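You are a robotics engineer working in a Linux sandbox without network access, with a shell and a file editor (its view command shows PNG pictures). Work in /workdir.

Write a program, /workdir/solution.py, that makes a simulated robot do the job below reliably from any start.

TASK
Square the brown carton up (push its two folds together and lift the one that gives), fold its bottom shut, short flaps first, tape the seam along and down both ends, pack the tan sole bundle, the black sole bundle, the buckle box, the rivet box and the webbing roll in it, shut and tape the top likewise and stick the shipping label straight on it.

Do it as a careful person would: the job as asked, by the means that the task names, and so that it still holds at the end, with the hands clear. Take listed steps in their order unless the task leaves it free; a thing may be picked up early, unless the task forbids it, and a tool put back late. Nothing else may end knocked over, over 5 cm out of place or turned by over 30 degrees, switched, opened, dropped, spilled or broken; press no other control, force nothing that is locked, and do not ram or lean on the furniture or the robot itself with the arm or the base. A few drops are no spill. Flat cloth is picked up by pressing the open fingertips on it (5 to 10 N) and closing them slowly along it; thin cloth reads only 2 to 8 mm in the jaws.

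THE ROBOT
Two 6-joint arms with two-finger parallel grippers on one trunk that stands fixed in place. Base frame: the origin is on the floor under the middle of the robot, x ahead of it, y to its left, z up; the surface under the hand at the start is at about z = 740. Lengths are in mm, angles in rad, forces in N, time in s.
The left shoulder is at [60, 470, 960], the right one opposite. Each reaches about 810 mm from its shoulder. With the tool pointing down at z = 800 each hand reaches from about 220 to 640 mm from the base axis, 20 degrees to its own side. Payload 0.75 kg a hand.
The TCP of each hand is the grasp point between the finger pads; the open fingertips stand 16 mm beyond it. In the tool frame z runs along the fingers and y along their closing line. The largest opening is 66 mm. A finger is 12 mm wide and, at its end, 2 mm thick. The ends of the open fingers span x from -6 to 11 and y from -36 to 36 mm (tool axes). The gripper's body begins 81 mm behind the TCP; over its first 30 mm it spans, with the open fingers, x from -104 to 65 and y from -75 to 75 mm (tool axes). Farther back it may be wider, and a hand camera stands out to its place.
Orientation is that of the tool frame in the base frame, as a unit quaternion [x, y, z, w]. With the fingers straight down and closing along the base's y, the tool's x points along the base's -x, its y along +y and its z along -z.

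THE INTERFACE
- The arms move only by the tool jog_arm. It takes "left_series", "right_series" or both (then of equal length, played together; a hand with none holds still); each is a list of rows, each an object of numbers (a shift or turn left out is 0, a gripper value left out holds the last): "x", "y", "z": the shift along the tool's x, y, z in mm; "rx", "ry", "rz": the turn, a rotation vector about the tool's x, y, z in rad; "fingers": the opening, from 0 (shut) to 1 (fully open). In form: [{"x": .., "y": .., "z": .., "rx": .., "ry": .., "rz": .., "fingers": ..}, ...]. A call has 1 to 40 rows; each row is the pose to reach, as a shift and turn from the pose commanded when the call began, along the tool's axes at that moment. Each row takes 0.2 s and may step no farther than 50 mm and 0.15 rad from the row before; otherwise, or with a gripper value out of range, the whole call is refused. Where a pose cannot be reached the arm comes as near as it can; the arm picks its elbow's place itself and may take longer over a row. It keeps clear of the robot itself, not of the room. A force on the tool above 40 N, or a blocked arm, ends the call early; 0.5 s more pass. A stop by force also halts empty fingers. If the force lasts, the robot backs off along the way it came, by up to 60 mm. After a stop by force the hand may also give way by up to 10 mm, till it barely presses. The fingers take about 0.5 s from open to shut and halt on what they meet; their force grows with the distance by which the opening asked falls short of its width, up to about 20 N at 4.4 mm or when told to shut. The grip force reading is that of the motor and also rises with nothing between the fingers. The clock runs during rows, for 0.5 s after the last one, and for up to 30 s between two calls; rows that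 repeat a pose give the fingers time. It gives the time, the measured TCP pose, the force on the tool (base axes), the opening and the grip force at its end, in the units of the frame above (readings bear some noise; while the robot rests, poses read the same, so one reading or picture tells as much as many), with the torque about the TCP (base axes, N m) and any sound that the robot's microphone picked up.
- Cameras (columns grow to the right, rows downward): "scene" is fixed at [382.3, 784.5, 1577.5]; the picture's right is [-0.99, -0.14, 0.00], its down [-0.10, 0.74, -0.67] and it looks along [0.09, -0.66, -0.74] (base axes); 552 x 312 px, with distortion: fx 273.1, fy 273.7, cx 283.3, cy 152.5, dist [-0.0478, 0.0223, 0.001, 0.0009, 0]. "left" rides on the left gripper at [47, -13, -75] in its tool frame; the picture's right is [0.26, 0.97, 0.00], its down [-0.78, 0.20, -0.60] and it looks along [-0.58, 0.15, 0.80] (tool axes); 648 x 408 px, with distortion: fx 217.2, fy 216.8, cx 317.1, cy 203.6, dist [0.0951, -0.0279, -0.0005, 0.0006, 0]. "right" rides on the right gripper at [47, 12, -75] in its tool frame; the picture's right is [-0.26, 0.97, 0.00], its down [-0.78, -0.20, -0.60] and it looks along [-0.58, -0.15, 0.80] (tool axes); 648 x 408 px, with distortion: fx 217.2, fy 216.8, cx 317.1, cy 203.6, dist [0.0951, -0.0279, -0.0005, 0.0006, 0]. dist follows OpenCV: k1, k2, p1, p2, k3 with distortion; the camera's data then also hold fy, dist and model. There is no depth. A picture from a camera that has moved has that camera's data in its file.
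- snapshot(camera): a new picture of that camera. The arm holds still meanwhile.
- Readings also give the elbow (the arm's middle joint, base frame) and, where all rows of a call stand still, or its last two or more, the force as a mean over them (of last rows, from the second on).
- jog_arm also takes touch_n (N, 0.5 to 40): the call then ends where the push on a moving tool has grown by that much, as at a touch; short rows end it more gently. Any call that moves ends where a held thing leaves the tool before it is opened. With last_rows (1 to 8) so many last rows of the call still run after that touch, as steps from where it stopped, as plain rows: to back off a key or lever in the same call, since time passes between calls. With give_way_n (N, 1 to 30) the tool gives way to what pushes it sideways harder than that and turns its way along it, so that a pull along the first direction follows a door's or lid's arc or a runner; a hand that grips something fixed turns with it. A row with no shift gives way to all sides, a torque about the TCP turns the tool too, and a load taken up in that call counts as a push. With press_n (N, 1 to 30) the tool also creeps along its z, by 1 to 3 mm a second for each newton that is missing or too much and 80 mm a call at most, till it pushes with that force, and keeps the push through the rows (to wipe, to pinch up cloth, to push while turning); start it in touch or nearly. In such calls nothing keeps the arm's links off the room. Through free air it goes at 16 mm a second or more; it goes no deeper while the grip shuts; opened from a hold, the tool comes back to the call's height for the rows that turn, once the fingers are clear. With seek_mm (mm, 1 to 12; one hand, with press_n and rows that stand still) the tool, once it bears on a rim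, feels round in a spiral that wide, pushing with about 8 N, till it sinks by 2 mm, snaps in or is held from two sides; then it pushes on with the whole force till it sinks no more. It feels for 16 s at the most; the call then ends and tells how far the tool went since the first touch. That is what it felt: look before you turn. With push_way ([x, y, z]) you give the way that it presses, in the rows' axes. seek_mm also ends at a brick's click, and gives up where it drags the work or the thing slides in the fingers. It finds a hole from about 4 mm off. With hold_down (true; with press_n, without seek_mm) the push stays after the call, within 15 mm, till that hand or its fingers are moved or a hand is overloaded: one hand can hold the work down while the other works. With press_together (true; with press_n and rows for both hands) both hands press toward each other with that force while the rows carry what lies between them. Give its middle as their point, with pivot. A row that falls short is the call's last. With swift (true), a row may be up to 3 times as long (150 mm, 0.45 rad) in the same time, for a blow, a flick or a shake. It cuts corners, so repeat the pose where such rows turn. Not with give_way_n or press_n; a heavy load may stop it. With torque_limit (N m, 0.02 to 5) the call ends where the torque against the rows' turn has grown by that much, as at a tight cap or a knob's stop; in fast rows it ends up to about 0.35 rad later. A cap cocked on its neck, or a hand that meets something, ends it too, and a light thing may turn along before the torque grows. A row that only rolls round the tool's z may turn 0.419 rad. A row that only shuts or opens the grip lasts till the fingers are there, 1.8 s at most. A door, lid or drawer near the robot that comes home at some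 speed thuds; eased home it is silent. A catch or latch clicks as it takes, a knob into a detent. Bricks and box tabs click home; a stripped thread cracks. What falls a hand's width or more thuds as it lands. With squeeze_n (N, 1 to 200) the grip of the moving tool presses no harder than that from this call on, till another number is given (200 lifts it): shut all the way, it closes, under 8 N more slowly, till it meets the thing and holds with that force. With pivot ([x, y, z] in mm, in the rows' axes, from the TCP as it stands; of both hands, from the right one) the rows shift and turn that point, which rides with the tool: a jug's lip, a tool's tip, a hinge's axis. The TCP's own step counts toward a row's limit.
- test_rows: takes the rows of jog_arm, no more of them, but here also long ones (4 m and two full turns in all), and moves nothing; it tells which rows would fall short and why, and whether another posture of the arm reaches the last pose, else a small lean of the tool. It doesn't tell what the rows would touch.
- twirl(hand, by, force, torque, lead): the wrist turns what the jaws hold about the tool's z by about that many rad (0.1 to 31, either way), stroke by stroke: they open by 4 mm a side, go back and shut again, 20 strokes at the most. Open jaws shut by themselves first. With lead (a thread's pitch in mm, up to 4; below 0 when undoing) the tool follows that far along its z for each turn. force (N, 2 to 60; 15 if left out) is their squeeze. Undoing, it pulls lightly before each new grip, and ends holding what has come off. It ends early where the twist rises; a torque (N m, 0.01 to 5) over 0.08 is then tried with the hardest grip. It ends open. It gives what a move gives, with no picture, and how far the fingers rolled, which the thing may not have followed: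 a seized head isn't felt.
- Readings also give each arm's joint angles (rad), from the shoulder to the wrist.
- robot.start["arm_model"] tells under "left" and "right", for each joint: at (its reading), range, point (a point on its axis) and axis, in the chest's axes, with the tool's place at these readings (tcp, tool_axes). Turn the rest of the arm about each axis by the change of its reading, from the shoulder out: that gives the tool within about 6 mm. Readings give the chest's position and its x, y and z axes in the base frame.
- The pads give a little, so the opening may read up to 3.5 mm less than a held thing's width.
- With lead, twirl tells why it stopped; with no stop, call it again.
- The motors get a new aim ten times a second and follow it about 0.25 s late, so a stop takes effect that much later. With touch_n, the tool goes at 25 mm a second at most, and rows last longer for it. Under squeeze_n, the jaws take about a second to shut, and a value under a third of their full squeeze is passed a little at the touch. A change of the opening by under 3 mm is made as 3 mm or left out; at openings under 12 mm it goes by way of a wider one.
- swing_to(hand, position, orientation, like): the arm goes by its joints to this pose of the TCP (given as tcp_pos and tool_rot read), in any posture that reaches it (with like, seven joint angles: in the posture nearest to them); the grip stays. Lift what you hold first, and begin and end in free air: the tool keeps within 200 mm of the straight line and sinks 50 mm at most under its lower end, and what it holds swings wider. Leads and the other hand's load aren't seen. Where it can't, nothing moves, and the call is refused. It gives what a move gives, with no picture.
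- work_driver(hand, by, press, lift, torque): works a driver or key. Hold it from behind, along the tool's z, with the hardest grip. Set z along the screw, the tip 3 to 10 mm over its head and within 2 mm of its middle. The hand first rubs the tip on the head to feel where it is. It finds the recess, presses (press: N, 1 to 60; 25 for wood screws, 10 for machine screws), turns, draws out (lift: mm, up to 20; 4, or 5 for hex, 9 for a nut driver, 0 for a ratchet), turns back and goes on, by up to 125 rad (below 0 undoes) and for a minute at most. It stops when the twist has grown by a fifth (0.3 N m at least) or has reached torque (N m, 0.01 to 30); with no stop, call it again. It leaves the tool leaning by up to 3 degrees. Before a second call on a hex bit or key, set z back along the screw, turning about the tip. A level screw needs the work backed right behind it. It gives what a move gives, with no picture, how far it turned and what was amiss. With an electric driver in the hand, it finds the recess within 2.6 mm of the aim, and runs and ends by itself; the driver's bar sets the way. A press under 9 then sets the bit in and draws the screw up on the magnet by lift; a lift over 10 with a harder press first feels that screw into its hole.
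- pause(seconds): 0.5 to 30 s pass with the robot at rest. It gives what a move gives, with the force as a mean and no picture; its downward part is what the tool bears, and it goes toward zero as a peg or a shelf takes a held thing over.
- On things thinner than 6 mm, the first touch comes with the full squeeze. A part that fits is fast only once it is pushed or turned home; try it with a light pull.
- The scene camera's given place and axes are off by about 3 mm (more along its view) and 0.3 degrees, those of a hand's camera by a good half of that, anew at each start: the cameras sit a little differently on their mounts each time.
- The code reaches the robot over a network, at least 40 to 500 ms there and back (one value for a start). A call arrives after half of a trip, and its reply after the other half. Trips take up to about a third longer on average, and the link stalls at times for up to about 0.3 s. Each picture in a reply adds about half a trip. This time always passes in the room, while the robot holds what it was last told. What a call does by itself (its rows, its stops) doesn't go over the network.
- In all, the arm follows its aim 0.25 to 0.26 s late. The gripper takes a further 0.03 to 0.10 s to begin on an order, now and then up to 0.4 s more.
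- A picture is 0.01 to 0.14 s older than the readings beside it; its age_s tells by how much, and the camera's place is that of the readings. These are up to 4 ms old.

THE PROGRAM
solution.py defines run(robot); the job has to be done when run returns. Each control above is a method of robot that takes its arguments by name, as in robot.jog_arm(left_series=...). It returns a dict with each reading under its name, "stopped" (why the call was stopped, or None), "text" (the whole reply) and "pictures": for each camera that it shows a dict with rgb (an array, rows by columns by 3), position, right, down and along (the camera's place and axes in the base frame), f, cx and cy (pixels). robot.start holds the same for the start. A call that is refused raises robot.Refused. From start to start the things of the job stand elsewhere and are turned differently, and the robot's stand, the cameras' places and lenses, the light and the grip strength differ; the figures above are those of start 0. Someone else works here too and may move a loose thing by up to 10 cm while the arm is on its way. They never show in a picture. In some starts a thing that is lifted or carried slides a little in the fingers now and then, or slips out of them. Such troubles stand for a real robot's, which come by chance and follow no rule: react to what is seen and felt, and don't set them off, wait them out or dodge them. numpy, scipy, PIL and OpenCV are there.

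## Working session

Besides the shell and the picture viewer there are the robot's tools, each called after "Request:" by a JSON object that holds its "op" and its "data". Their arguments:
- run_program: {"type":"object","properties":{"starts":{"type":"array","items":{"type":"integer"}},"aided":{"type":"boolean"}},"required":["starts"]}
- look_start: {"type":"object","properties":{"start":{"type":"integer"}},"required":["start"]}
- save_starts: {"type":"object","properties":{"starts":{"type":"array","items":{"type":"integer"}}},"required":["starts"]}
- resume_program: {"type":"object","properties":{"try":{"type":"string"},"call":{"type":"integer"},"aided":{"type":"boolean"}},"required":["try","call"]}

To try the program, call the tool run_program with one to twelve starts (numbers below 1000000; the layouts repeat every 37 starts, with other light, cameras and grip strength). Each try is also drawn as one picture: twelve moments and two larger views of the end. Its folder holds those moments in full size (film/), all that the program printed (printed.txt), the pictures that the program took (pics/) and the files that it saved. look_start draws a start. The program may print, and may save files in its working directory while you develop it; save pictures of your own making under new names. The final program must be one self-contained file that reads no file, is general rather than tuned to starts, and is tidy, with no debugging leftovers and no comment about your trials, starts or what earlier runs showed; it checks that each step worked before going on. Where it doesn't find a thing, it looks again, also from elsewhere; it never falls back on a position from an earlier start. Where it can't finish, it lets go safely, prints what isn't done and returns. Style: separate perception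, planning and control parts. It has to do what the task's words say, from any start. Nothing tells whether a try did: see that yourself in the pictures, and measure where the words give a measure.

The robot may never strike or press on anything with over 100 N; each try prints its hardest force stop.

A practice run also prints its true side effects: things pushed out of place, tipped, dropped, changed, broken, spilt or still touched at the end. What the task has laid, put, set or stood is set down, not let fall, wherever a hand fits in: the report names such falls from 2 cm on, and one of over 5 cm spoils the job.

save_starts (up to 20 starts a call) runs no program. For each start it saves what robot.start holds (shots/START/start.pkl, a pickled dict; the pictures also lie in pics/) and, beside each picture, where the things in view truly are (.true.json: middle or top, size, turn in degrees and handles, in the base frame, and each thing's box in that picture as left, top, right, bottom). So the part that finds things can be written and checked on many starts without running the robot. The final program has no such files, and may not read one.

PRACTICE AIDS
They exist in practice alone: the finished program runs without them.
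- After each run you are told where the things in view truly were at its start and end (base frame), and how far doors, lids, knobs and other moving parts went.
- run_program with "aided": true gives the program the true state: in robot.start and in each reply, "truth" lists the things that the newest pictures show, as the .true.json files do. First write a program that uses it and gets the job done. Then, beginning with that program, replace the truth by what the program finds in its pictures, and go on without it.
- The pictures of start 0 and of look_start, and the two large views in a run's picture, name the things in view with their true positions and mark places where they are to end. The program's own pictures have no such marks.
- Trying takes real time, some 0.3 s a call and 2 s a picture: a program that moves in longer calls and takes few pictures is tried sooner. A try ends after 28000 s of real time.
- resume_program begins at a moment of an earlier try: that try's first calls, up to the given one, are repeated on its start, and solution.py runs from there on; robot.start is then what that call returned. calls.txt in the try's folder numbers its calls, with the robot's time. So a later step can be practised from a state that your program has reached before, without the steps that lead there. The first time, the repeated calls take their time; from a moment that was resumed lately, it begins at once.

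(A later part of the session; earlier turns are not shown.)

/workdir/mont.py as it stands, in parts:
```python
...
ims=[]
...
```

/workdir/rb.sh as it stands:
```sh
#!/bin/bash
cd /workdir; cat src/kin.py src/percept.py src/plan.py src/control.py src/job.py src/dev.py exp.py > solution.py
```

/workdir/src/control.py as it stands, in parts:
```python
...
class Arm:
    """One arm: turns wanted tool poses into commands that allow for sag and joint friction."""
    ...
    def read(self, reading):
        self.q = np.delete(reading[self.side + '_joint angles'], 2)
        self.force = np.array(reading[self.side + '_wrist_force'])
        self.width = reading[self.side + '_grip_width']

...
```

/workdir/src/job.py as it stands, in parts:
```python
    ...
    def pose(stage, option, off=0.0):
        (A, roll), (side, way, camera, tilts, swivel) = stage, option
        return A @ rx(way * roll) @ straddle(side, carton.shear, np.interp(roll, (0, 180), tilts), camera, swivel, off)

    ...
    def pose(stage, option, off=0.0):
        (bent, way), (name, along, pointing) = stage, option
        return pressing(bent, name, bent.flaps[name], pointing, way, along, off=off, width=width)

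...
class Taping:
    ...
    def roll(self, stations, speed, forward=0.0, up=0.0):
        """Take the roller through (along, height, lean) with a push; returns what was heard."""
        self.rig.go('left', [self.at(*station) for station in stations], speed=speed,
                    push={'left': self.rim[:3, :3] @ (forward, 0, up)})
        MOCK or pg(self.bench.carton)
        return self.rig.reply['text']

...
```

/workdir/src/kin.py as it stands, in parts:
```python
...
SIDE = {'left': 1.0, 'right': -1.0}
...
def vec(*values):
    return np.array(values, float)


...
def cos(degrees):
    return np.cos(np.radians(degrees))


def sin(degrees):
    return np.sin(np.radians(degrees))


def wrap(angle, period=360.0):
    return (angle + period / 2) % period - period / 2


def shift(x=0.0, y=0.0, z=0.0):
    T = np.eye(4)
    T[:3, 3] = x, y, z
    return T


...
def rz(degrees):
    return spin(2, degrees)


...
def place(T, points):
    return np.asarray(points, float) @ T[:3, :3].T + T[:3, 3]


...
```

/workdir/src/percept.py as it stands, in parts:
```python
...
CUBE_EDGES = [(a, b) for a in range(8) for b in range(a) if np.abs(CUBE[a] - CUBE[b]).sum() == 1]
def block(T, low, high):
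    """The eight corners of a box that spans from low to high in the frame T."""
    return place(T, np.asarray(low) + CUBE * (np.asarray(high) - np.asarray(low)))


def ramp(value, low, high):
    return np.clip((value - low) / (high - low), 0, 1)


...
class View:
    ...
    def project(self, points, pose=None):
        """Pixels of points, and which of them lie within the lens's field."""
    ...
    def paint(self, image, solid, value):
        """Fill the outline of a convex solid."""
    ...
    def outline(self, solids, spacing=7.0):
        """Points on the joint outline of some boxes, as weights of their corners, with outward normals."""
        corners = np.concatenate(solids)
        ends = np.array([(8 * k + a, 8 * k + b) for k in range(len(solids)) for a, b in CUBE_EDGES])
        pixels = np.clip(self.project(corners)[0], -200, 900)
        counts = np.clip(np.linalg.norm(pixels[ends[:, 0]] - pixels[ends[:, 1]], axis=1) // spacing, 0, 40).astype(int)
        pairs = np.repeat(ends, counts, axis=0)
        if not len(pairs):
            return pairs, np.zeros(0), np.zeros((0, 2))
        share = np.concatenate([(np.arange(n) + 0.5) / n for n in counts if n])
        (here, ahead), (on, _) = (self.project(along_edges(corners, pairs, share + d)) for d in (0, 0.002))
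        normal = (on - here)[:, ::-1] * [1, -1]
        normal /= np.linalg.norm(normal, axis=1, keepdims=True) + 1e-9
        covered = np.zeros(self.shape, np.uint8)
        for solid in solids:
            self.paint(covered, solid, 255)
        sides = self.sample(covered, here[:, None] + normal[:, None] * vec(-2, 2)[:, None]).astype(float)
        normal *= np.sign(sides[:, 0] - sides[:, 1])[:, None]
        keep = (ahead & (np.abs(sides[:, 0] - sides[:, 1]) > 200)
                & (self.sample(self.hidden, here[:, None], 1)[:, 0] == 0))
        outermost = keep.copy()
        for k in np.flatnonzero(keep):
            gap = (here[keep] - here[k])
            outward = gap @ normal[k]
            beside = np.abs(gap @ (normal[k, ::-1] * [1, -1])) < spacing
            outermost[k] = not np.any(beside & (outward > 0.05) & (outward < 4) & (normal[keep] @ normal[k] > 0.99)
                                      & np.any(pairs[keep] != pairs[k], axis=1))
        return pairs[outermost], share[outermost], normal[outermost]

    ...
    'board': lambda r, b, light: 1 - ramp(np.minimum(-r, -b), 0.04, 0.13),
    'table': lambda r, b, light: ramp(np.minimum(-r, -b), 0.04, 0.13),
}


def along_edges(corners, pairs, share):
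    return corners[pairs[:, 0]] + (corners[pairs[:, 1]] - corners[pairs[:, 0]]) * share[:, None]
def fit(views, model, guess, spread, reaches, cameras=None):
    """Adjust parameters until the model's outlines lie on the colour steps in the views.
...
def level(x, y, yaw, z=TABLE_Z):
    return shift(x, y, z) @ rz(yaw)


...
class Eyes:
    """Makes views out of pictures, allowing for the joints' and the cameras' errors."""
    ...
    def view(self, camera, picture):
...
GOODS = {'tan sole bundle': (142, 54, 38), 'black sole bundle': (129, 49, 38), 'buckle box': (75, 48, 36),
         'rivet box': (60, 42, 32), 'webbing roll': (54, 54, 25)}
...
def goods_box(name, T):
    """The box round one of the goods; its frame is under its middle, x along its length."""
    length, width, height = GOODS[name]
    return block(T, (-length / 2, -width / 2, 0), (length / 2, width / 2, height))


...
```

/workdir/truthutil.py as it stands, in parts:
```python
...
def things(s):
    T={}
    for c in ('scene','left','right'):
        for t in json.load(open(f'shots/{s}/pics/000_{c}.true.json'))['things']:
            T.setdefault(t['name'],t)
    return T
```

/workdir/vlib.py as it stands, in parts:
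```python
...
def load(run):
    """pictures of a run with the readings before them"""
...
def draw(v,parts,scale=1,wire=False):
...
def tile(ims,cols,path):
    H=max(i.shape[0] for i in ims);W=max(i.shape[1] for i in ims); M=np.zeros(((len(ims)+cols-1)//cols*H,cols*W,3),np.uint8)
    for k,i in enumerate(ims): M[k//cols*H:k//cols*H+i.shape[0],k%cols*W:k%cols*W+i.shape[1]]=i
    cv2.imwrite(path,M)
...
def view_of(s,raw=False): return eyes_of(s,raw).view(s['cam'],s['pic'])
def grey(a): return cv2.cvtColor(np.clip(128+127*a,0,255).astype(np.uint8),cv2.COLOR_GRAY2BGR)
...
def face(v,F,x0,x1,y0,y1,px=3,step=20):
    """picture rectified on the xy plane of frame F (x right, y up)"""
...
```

```bash
cd /workdir; ls runs | tail -75 | tr '\n' ' '; ls runs/071_start1 | head -30
```

```text
002_start1 004_start0 005_start0 006_start0 007_start1 008_start1 008_start2 009_start1 010_start1 011_start1 012_start1 013_start1 014_start1 015_start1 016_start1 016_start2 016_start3 017_start1 018_start1 019_start1 020_start1 021_start1 022_start1 023_start1 024_start1 025_start1 026_start1 027_start1 028_start1 029_start1 030_start1 031_start1 032_start1 033_start1 034_start1 035_start1 036_start1 037_start1 038_start1 039_start1 040_start1 041_start1 042_start1 043_start1 044_start1 045_start1 046_start1 047_start1 048_start1 049_start1 050_start1 051_start1 052_start1 053_start1 054_start1 055_start1 056_start1 057_start1 058_start1 059_start1 060_start1 061_start1 062_start1 063_start1 064_start1 065_start1 066_start1 067_start1 068_start1 069_start1 070_start1 071_start1 calls.txt
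film
film.png
log.pkl
mark_laid.pkl
mark_let.pkl
p000_right.png
p683_scene.png
p689_right.png
p691_right.png
p693_right.png
p695_right.png
p697_right.png
p699_right.png
p701_right.png
p703_right.png
p705_right.png
pics
printed.txt
solution.py
```

```bash
cd /workdir; for r in 033 034 037 070 071; do echo "#### $r"; awk '/^RESUME *= *\(/{p=1} p' runs/${r}_start1/solution.py | head -48; done
```

```text
#### 033
RESUME=('032_start1','held')
def main():
    C=S['C']@shift(y=-0.95*160*(1-cos(82))+9)
    def notch(a,dz=0,dy=0): return C@hook('right',(-10,-110-160*cos(a)+dy,3.5+160*sin(a)+dz),20)
    def at(a,v,h,left=None,**k):
        g.move(left=left,right=notch(a),speed=50,rows=3,push={'right':(0,h,-v),'left':(0,0,0)},**k); show('right',tag=f'{a} ang {ang()} C {tcarton()[:3,3].round()}')
    L0=L.goal
    g.move(right=notch(88),rows=3,push={'right':(0,7,-20)}); show('left','right',tag=f'{ang()}')
    at(96,20,6,shift(y=30,z=5)@L0); at(106,16,4,shift(y=80,z=30)@L0); at(118,12,3,shift(y=130,z=90)@L0); at(134,11,2); spy.pause(seconds=5); print(ang())
    at(115,8,1); at(95,6,1); at(75,4,1); at(60,2,0); at(48,0,0)
    g.move(right=[notch(48,15,-10),notch(48,90,-10)],free=True); g.look('scene'); box(); mark('open')
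#### 034
RESUME=('033_start1','open')
def main():
    C=tcarton(); C=level(*C[:2,3],heading(C)); a=ang(); mid=tube_middle(a)
    u=vec(cos(25),sin(25),0)
    G=tool((-130.5+42,mid[1],5.25+160*sin(a)),u,(sin(25),-cos(25),0))
    g.move(leaning('left',350,300,1000),shift(z=60)@R.goal,free=True)
    pre=C@G@shift(z=-60)
    g.move(right=[shift(z=130)@pre,pre],fingers=40,free=True); g.settle('right'); show('right'); g.look('right')
    g.move(right=C@G,speed=60,free=True); g.settle('right'); print(g.grip('right',0,rows=5)); show('right'); box()
    M=shift(*mid); A=C@M; B=standing(430,10,40,a)@M; H=inv(M)@G
    up=shift(z=190+740-A[2,3])@A
    way=[up@H]+[frame((rz(-50*k)@A@ry(97*k))[:3,:3],up[:3,3]*(1-k)+k*(B[:3,3]+(0,0,45)))@H for k in (.25,.5,.75,1)]
    for T in way:
        g.move(right=T,speed=120,free=True); T=tcarton(); print(spy.n,'axis',T[:3,0].round(2),place(T,mid).round(),ang(),R.width)
    box(); g.look('scene')
    g.move(right=shift(z=-40)@R.goal,speed=50); T=tcarton(); print('axis',T[:3,0].round(2),place(T,mid).round()); box()
    g.move(right=B@H,speed=30); T=tcarton(); print('axis',T[:3,0].round(2),place(T,mid).round()); box(); show('right')
    g.grip('right',30); g.move(right=R.goal@shift(z=-70),free=True); g.look('scene'); T=tcarton(); print('axis',T[:3,0].round(2),place(T,mid).round(),T[:3,1]); box(); mark('stood')
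#### 037
RESUME=('034_start1','stood')
def main():
    C=tcarton() if not MOCK else standing(397,-2,40,80.6); a=ang()
    G=crease(a,'bottom','front')@tool((0,0,45),(0,-sin(20),-cos(20)),(0,-1,0))
    print((C@G)[:3,2],(C@G)[:3,0])
    g.move(left=C@G@shift(z=-60),right=leaning('right',330,300,1060),fingers={'left':40,'right':66},free=True); g.settle('left'); show('left')
    g.move(left=C@G,speed=80,free=True); g.settle('left'); print(g.grip('left',0)); show('left')
    B=standing(410,0,90,a); up=shift(z=15)
    g.move(left=[up@C@G,up@B@G],speed=100,free=True); box(); g.move(left=B@G,speed=40); g.grip('left',30)
    g.move(left=[L.goal@shift(z=-55),leaning('left',400,200,1050)],free=True); g.look('scene'); box(); mark('y')
    C=tcarton() if not MOCK else B
    H={s:C@crease(a,'bottom',s) for s in SIDE}
    def at(x,z,t=10): return {s:H[s]@tool((x,0,z),(sin(t),0,-cos(t)),(-1,0,0)) for s in SIDE}
    def arc(a,r=55): return at(r*sin(a)-10*cos(a),r*cos(a)+3*sin(a))
    g.move(**at(-35,95),fingers=30,free=True); g.move(**at(-35,55),free=True); g.settle('left','right'); g.look('scene'); box()
    for k in (0,20,45,70,90):
        g.move(**arc(k),speed=80); show('left','right'); box()
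    g.look('scene')
    g.move(**at(40,95),speed=80); box('rel90')
    spy.pause(seconds=10); box('10s')
    g.look('right'); g.look('scene'); mark('short')
#### 070
RESUME=('069_start1','taped')
def lab(tag=''):
    t=spy.now.get('shipping label'); show('left',tag=tag); print('    ',t and {k:v for k,v in t.items() if k!='name'})
def main():
    B=g.bench; b=see(); E=B.label@shift(-57); G=label_grip(35,1); T=E@G
    g.travel('left',T@shift(z=-45),24); g.settle('left'); g.look('left'); lab()
    g.go('left',T,speed=40,free=True); g.settle('left'); g.look('left'); lab(); mark('at')
    g.grip(left=0); g.look('left'); lab()
    for d in ((-15,0,4),(-35,0,12),(-55,0,30),(-70,0,55),(-70,0,100)):
        g.go('left',shift(*d)@T,speed=30); g.look('left'); lab(str(d))
    g.look('scene'); mark('peeled')
    P=lambda h,p: b.rim@shift(-57,38,h)@ry(p)@G
    g.travel('left',P(130,20)); g.look('left'); g.look('scene'); lab()
    g.travel('right',tool((430,-150,930),(-0.1,0.55,-0.83),(0,-1,0)),66); g.look('right'); lab(); mark('above')
#### 071
RESUME=('070_start1','above')
def lab(tag=''):
    t=spy.now.get('shipping label'); b=g.bench.carton
    print(spy.n,tag,'tip',place(inv(b.rim),tip_of(L.pose)).round(),'F',L.force.round(),t and (place(inv(b.rim),t['centre']).round(),wrap(t['yaw']+90-b.yaw,180),t['tilt'],t['foot_top_z']))
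def main():
    B=g.bench; b=see(); G=label_grip(35,1)
    g.travel('right',peek('right',b.rim,(0,38,10),(-20,-200,150),170,B.obstacles()+L.boxes()),66)
    P=lambda x,h,p=20: b.rim@shift(x,41,h)@ry(p)@G
    g.go('left',P(-25,100),free=True); g.settle('left'); g.look('right'); lab()
    for x,h,p in ((-25,78,20),(-37,60,20),(-48,38,20),(-54,22,22),(-56,12,24)):
        g.go('left',P(x,h,p),speed=30); g.look('right'); lab()
    mark('laid')
    g.go('left',P(-56,17,24),fingers=14,rows=4); g.look('right'); lab()
    g.go('left',P(-76,17,24),speed=20); g.look('right'); lab()
    g.go('left',P(-100,30,24),speed=30); g.look('right'); lab(); mark('let')
```

```bash
cd /workdir; cat mont.py; ls runs/066_start1/*.png | xargs -n1 basename | tr '\n' ' '; cat > t1.py <<'E'
from vlib import *
S=load('066_start1'); ims=[]
for s in S:
    if s['cam']=='left': print(s['n']); ims.append(s['pic']['rgb'][:,:,::-1])
tile(ims[:6],2,'/tmp/a.png')
E
python3 t1.py
```

```text
import sys,cv2,numpy as np,glob
# usage: mont.py out cols scale files...
out,cols,sc=sys.argv[1],int(sys.argv[2]),float(sys.argv[3])
ims=[]
for f in sys.argv[4:]:
    crop=None
    if '@' in f: f,c=f.split('@'); crop=[int(v) for v in c.split(',')]
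    im=cv2.imread(f)
    if crop: im=im[crop[1]:crop[3],crop[0]:crop[2]]
    im=cv2.resize(im,None,fx=sc,fy=sc,interpolation=cv2.INTER_CUBIC if sc>1 else cv2.INTER_AREA)
    cv2.putText(im,f.split('/')[-1][:-4],(3,12),0,.45,(0,255,255),1)
    ims.append(im)
H=max(i.shape[0] for i in ims);W=max(i.shape[1] for i in ims)
rows=(len(ims)+cols-1)//cols
M=np.zeros((rows*H,cols*W,3),np.uint8)
for k,i in enumerate(ims): M[k//cols*H:k//cols*H+i.shape[0],k%cols*W:k%cols*W+i.shape[1]]=i
cv2.imwrite(out,M)
film.png p000_scene.png p577_scene.png p579_left.png p581_left.png p586_left.png p593_right.png p597_right.png p598_scene.png p605_left.png p606_scene.png p614_scene.png p621_scene.png p627_scene.png p632_scene.png p643_left.png p644_scene.png p647_left.png p650_right.png p653_left.png p655_left.png p657_left.png 579
581
586
605
643
647
653
655
657
```

View /tmp/a.png

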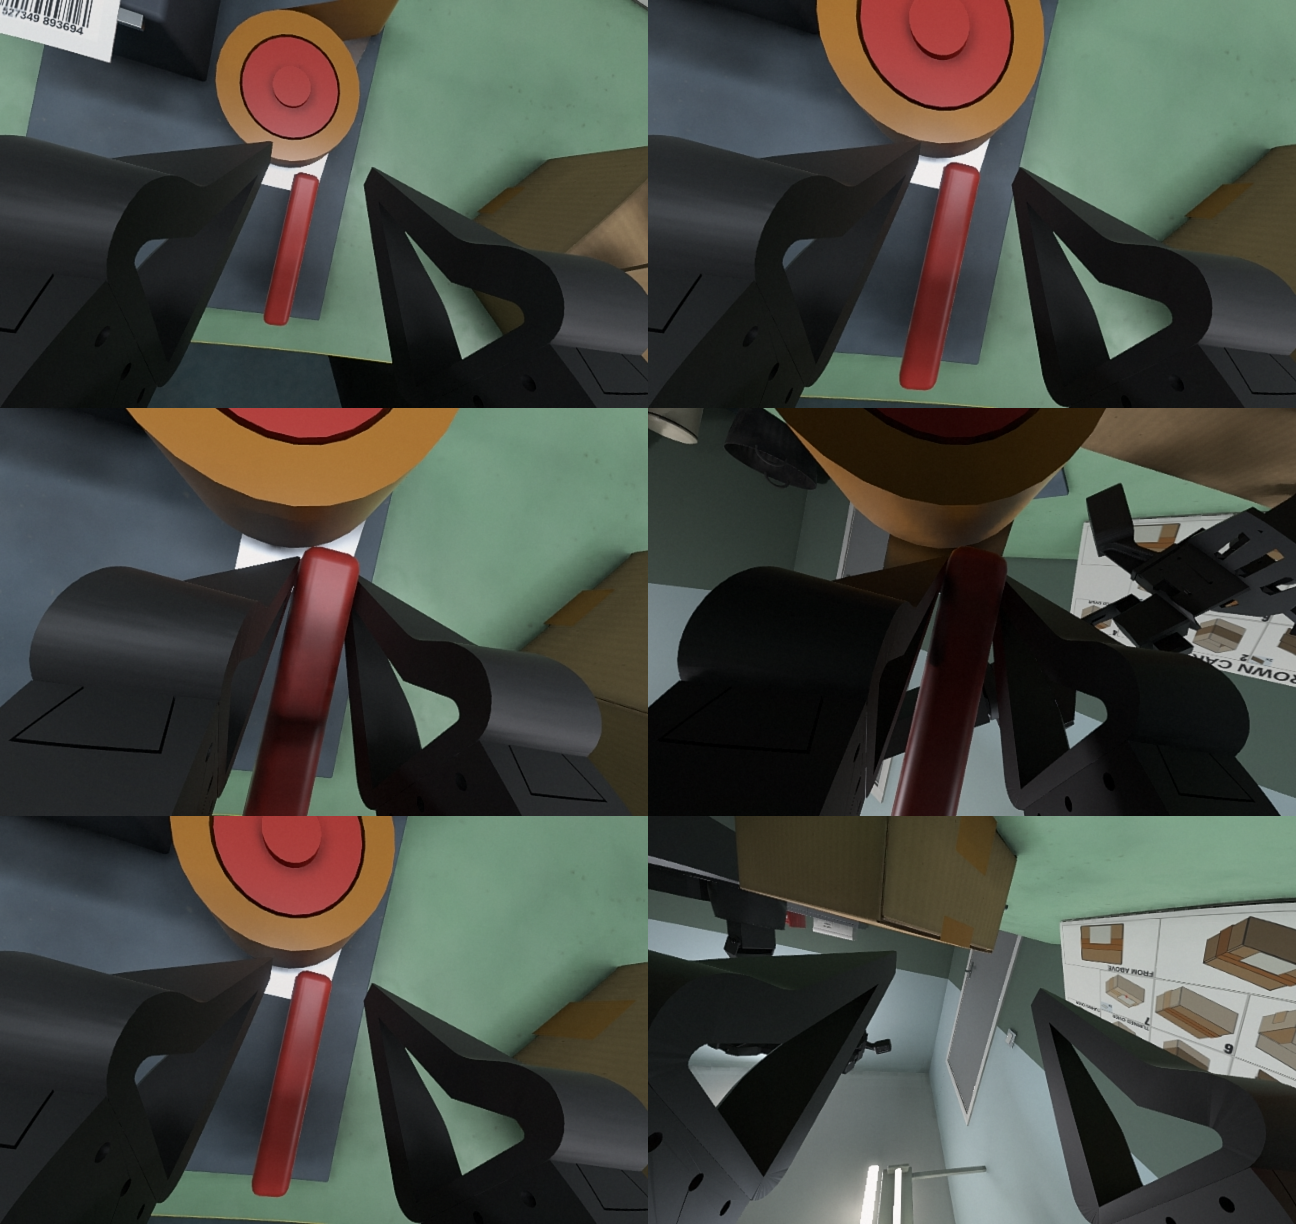

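```bash
cd /workdir; python3 - <<'E'
s=open('src/percept.py').read()
s=s.replace('''def ramp(value, low, high):''','''def disc(T, radius):
    """Points round a circle in the xy plane of the frame T."""
    angles = np.arange(0, 360, 18)
    return place(T, radius * np.column_stack([cos(angles), sin(angles), 0 * angles]))


def edges_of(solids):
    """The edges of some boxes and discs, as pairs of indices into their joined corners."""
    firsts = np.cumsum([0] + [len(solid) for solid in solids])
    return np.array([(first + a, first + b) for first, solid in zip(firsts, solids)
                     for a, b in (CUBE_EDGES if len(solid) == 8 else zip(range(len(solid)), np.roll(range(len(solid)), 1)))])


def ramp(value, low, high):''')
s=s.replace('''        corners = np.concatenate(solids)
        ends = np.array([(8 * k + a, 8 * k + b) for k in range(len(solids)) for a, b in CUBE_EDGES])
''','''        corners, ends = np.concatenate(solids), edges_of(solids)
''')
s=s.replace("counts = np.clip(np.linalg.norm(pixels[ends[:, 0]] - pixels[ends[:, 1]], axis=1) // spacing, 0, 40).astype(int)","counts = np.clip(np.linalg.norm(pixels[ends[:, 0]] - pixels[ends[:, 1]], axis=1) / spacing + 0.6, 0, 40).astype(int)")
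s=s.replace("joint outline of some boxes,","joint outline of some boxes and discs,")
s=s.replace("""    'table': lambda r, b, light: ramp(np.minimum(-r, -b), 0.04, 0.13),
""","""    'table': lambda r, b, light: ramp(np.minimum(-r, -b), 0.04, 0.13),
    'red': lambda r, b, light: ramp(r, 0.5, 0.7) * ramp(b, -0.5, -0.3),
    'orange': lambda r, b, light: ramp(b, -0.45, -0.62) * ramp(r, 0.1, 0.2),
    'white': lambda r, b, light: ramp(light, 4.9, 5.2) * ramp(np.abs(r) + np.abs(b), 0.3, 0.2),
""")
open('src/percept.py','w').write(s)
E
cat > t1.py <<'E'
from vlib import *
S=[s for s in load('066_start1') if s['cam']=='left']
def U(s):
    t=s['now']['red tape gun']; return level(*t['centre'][:2], t['yaw'], 778) @ shift(141, -50, 0)
for s in S[:2]+S[4:5]:
    v=view_of(s); u=U(s)
    for nm,pt in (('hub',(-107,80,27)),('roll',(-107,105,25)),('handle',(-230,33,17)),('plate',(-168,52,-25))):
        px=v.project(place(u,[pt]))[0][0].round().astype(int)
        if 0<=px[1]<408: print(nm,v.r[px[1],px[0]].round(2),v.b[px[1],px[0]].round(2),v.light[px[1],px[0]].round(2))
V=[view_of(s) for s in S[:2]]; u=U(S[0])
def model(p):
    T=u@shift(p[0],p[1])@rz(p[2])
    return [('red',[disc(T@shift(-107,60,p[3]),p[4])]),('red',[block(T,(p[5],33-p[7]+p[9],-p[8]),(p[6],33+p[7]+p[9],p[8]))]),('orange',[disc(T@shift(-107,60,p[3]-1),p[10])])]
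p,t=fit(V,model,[0,0,0,27,36,-296,-160,12,17,0,53],vec(3,3,1,3,3,8,8,3,3,3,3),(10,6,3,3)); print(p,t.reshape(2,-1))
ims=[draw(v,model(p)) for v in V]
for s in S[6:]:
    v=view_of(s); t=s['now']['shipping label']; print(t); T=level(*t['centre'][:2],wrap(t['yaw']+90,180),824)
    m=lambda p:[('white',[block(T@shift(p[0],p[1],p[3])@rz(p[2]),(-57,-38,-.1),(57,38,0))])]
    p,tl=fit([v],m,[0,0,0,0],vec(10,10,5,3),(14,8,4,3)); print(p,tl.ravel()); ims.append(draw(v,m(p)))
tile(ims,2,'/tmp/a.png')
E
python3 t1.py
```

```text
hub 0.85 -0.05 4.42
roll 0.35 -0.67 4.86
handle 0.87 -0.05 4.29
plate 0.02 -0.04 5.57
hub 0.96 -0.09 4.33
handle 0.91 -0.08 3.97
plate 0.02 -0.04 5.62
hub 0.98 -0.09 4.29
handle 0.88 -0.06 4.09
plate 0.02 -0.04 5.59
[   0.4   -0.5   -0.1   25.2   35.7 -292.9 -160.     9.9   16.7    0.2   54.3] [[40. 18. 54. 48. 61. 31.]
 [44. 39. 79. 65. 57. 29.]]
{'name': 'shipping label', 'centre': [525.0, 460.0, 824.0], 'size': [76.0, 114.0, 0.0], 'yaw': -90.0, 'tilt': 0, 'foot_top_z': [823.0, 825.0]}
[ 0.3 -0.5  0.1  1.1] [99. 95.]
{'name': 'shipping label', 'centre': [525.0, 460.0, 824.0], 'size': [76.0, 114.0, 0.0], 'yaw': -90.0, 'tilt': 0, 'foot_top_z': [823.0, 825.0]}
[-1.6 -1.   0.   1. ] [51. 51.]
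{'name': 'shipping label', 'centre': [525.0, 460.0, 824.0], 'size': [76.0, 114.0, 0.0], 'yaw': -90.0, 'tilt': 0, 'foot_top_z': [823.0, 825.0]}
[-3.9 -0.6 -0.1  0.1] [46. 46.]
```

View /tmp/a.png

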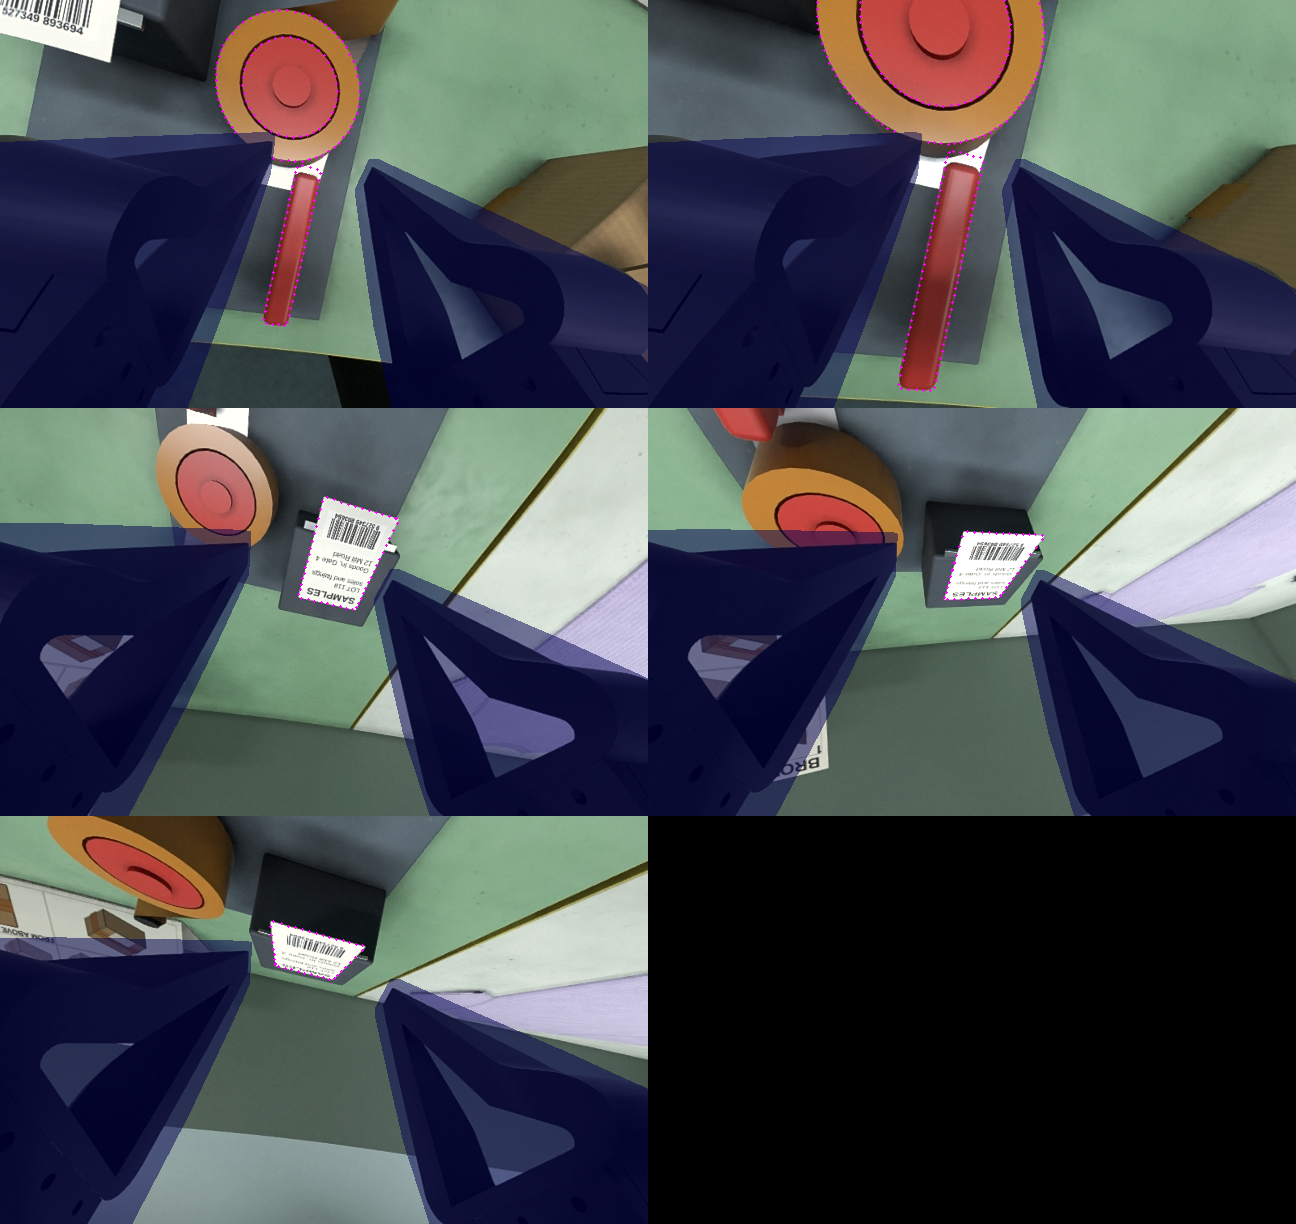

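```bash
cd /workdir; cat truthutil.py; cat > t1.py <<'E'
from vlib import *
import truthutil
acc={}; ims=[]
for st in range(37):
    start=pickle.load(open(f'shots/{st}/start.pkl','rb')); T=truthutil.things(st)
    arms={h:Arm(h,start) for h in SIDE}; e=Eyes(arms)
    v=e.view('scene',start['pictures']['scene'])
    for n in GOODS:
        if n not in T: continue
        t=T[n]; F=level(*t['centre'][:2],t['yaw']+90,749); m=np.zeros(v.shape,np.uint8); v.paint(m,goods_box(n,F),1); m=cv2.erode(m,np.ones((3,3),np.uint8))&(v.hidden==0)
        if m.sum()>10: acc.setdefault(n,[]).append(np.median(np.c_[v.r[m>0],v.b[m>0],v.light[m>0]],0))
for n,a in acc.items(): print(n,len(a),np.percentile(a,[5,50,95],axis=0).T.round(2).tolist())
S=[s for s in load('063_start1') if s['cam']=='right']
print([s['n'] for s in S])
v=view_of(S[0]); 
tile([S[0]['pic']['rgb'][:,:,::-1],S[4]['pic']['rgb'][:,:,::-1],grey(v.r*2),grey(v.b*2)],2,'/tmp/a.png')
print(S[0]['truth']['tan sole bundle'])
for st in (0,5,22):
    T=truthutil.things(st); print([(n.split()[0],T[n]['centre'][:2],T[n]['yaw']) for n in GOODS if n in T])
E
python3 t1.py
```

```text
import json,glob,pickle
def things(s):
    T={}
    for c in ('scene','left','right'):
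        for t in json.load(open(f'shots/{s}/pics/000_{c}.true.json'))['things']:
            T.setdefault(t['name'],t)
    return T
tan sole bundle 32 [[0.07, 0.11, 0.14], [-0.26, -0.23, -0.19], [4.33, 4.55, 4.93]]
black sole bundle 27 [[-0.1, -0.08, 0.02], [-0.08, 0.02, 0.06], [4.3, 4.53, 4.67]]
buckle box 36 [[-0.46, -0.41, -0.34], [-0.32, -0.29, -0.19], [4.34, 4.73, 5.16]]
rivet box 34 [[-0.05, 0.02, 0.09], [-0.55, -0.4, -0.26], [4.67, 5.21, 5.4]]
webbing roll 33 [[-0.25, -0.19, -0.07], [0.03, 0.28, 0.41], [4.4, 4.52, 4.69]]
[326, 333, 338, 342, 348, 353, 358, 366, 371, 377, 385, 390, 396, 403, 408]
{'name': 'tan sole bundle', 'centre': [405.0, -250.0, 768.0], 'size': [54.0, 142.0, 38.0], 'yaw': -87.0, 'tilt': 0, 'foot_top_z': [749.0, 787.0]}
[('tan', [565.0, -374.0], 83.0), ('black', [580.0, -285.0], 83.0), ('buckle', [411.0, -356.0], 76.0), ('rivet', [424.0, -279.0], 76.0), ('webbing', [453.0, -200.0], 80.0)]
[('tan', [433.0, -285.0], -100.0), ('black', [412.0, -373.0], -100.0), ('buckle', [585.0, -313.0], -107.0), ('rivet', [567.0, -389.0], -107.0), ('webbing', [534.0, -466.0], -103.0)]
[('tan', [381.0, -439.0], -4.0), ('black', [470.0, -449.0], -4.0), ('buckle', [391.0, -284.0], -11.0), ('rivet', [469.0, -293.0], -11.0), ('webbing', [549.0, -317.0], -7.0)]
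```

View /tmp/a.png

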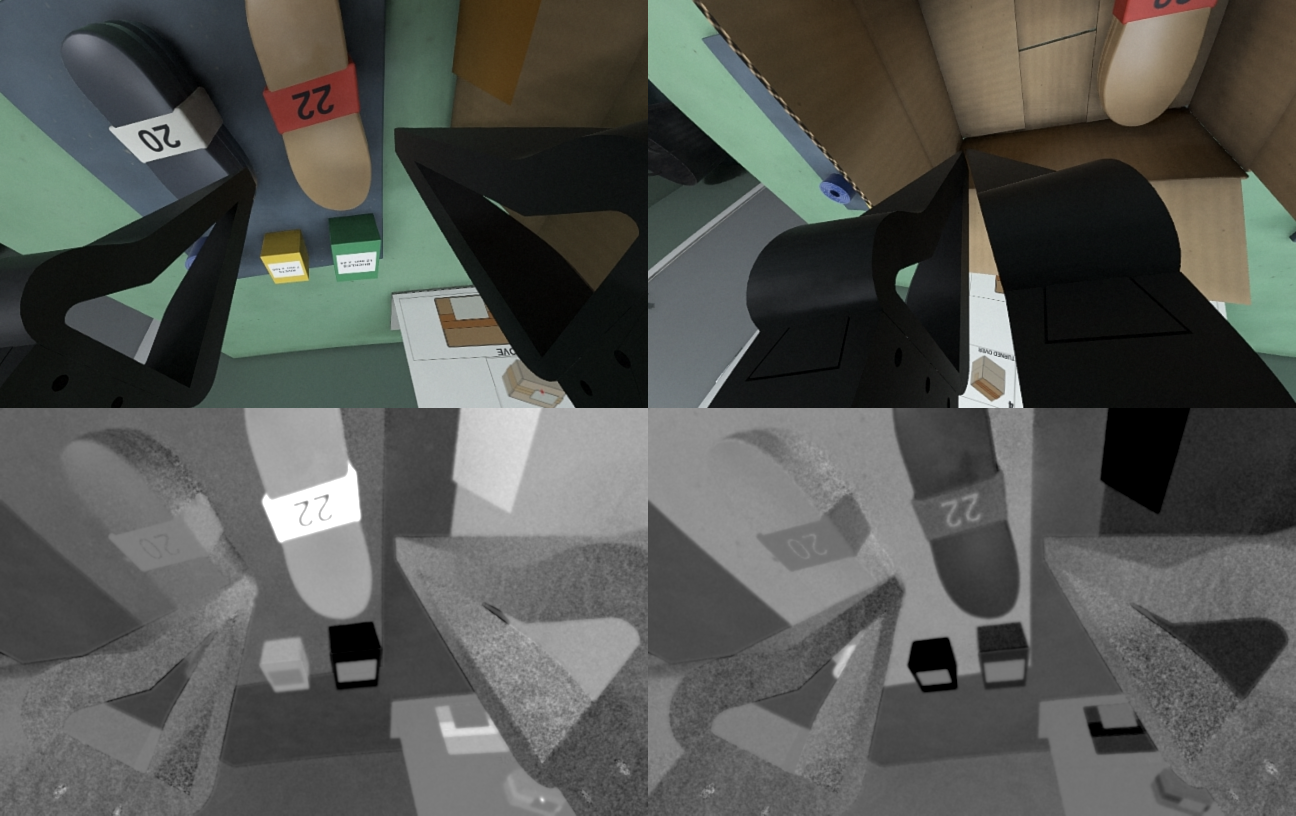

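```bash
cd /workdir; cat > t1.py <<'E'
from vlib import *
ims=[]
for run in ('063_start1','064_start1'):
  for s in load(run):
    if s['cam']!='right': continue
    v=view_of(s)
    for n in GOODS:
        t=s['now'].get(n)
        if not t or t['foot_top_z'][0]>750 or t['centre'][1]>-200: continue
        F=level(*t['centre'][:2],t['yaw']+90,t['foot_top_z'][1])
        px,ok=v.project(place(F,[(0,0,0)]))
        d=np.linalg.norm(v.pose[:3,3]-F[:3,3])
        if d<200 and 0<px[0,1]<170 and sum(k==n for k,_ in ims)<2: ims.append((n,face(v,F,-80,80,-40,40,3,10))); print(run,s['n'],n,round(d))
tile([i for _,i in ims],2,'/tmp/a.png')
E
python3 t1.py
```

```text
063_start1 326 tan sole bundle 135
063_start1 326 black sole bundle 166
063_start1 342 black sole bundle 155
063_start1 358 buckle box 133
063_start1 358 rivet box 165
063_start1 377 rivet box 137
063_start1 377 webbing roll 170
063_start1 396 webbing roll 136
064_start1 330 tan sole bundle 173
064_start1 379 buckle box 167
```

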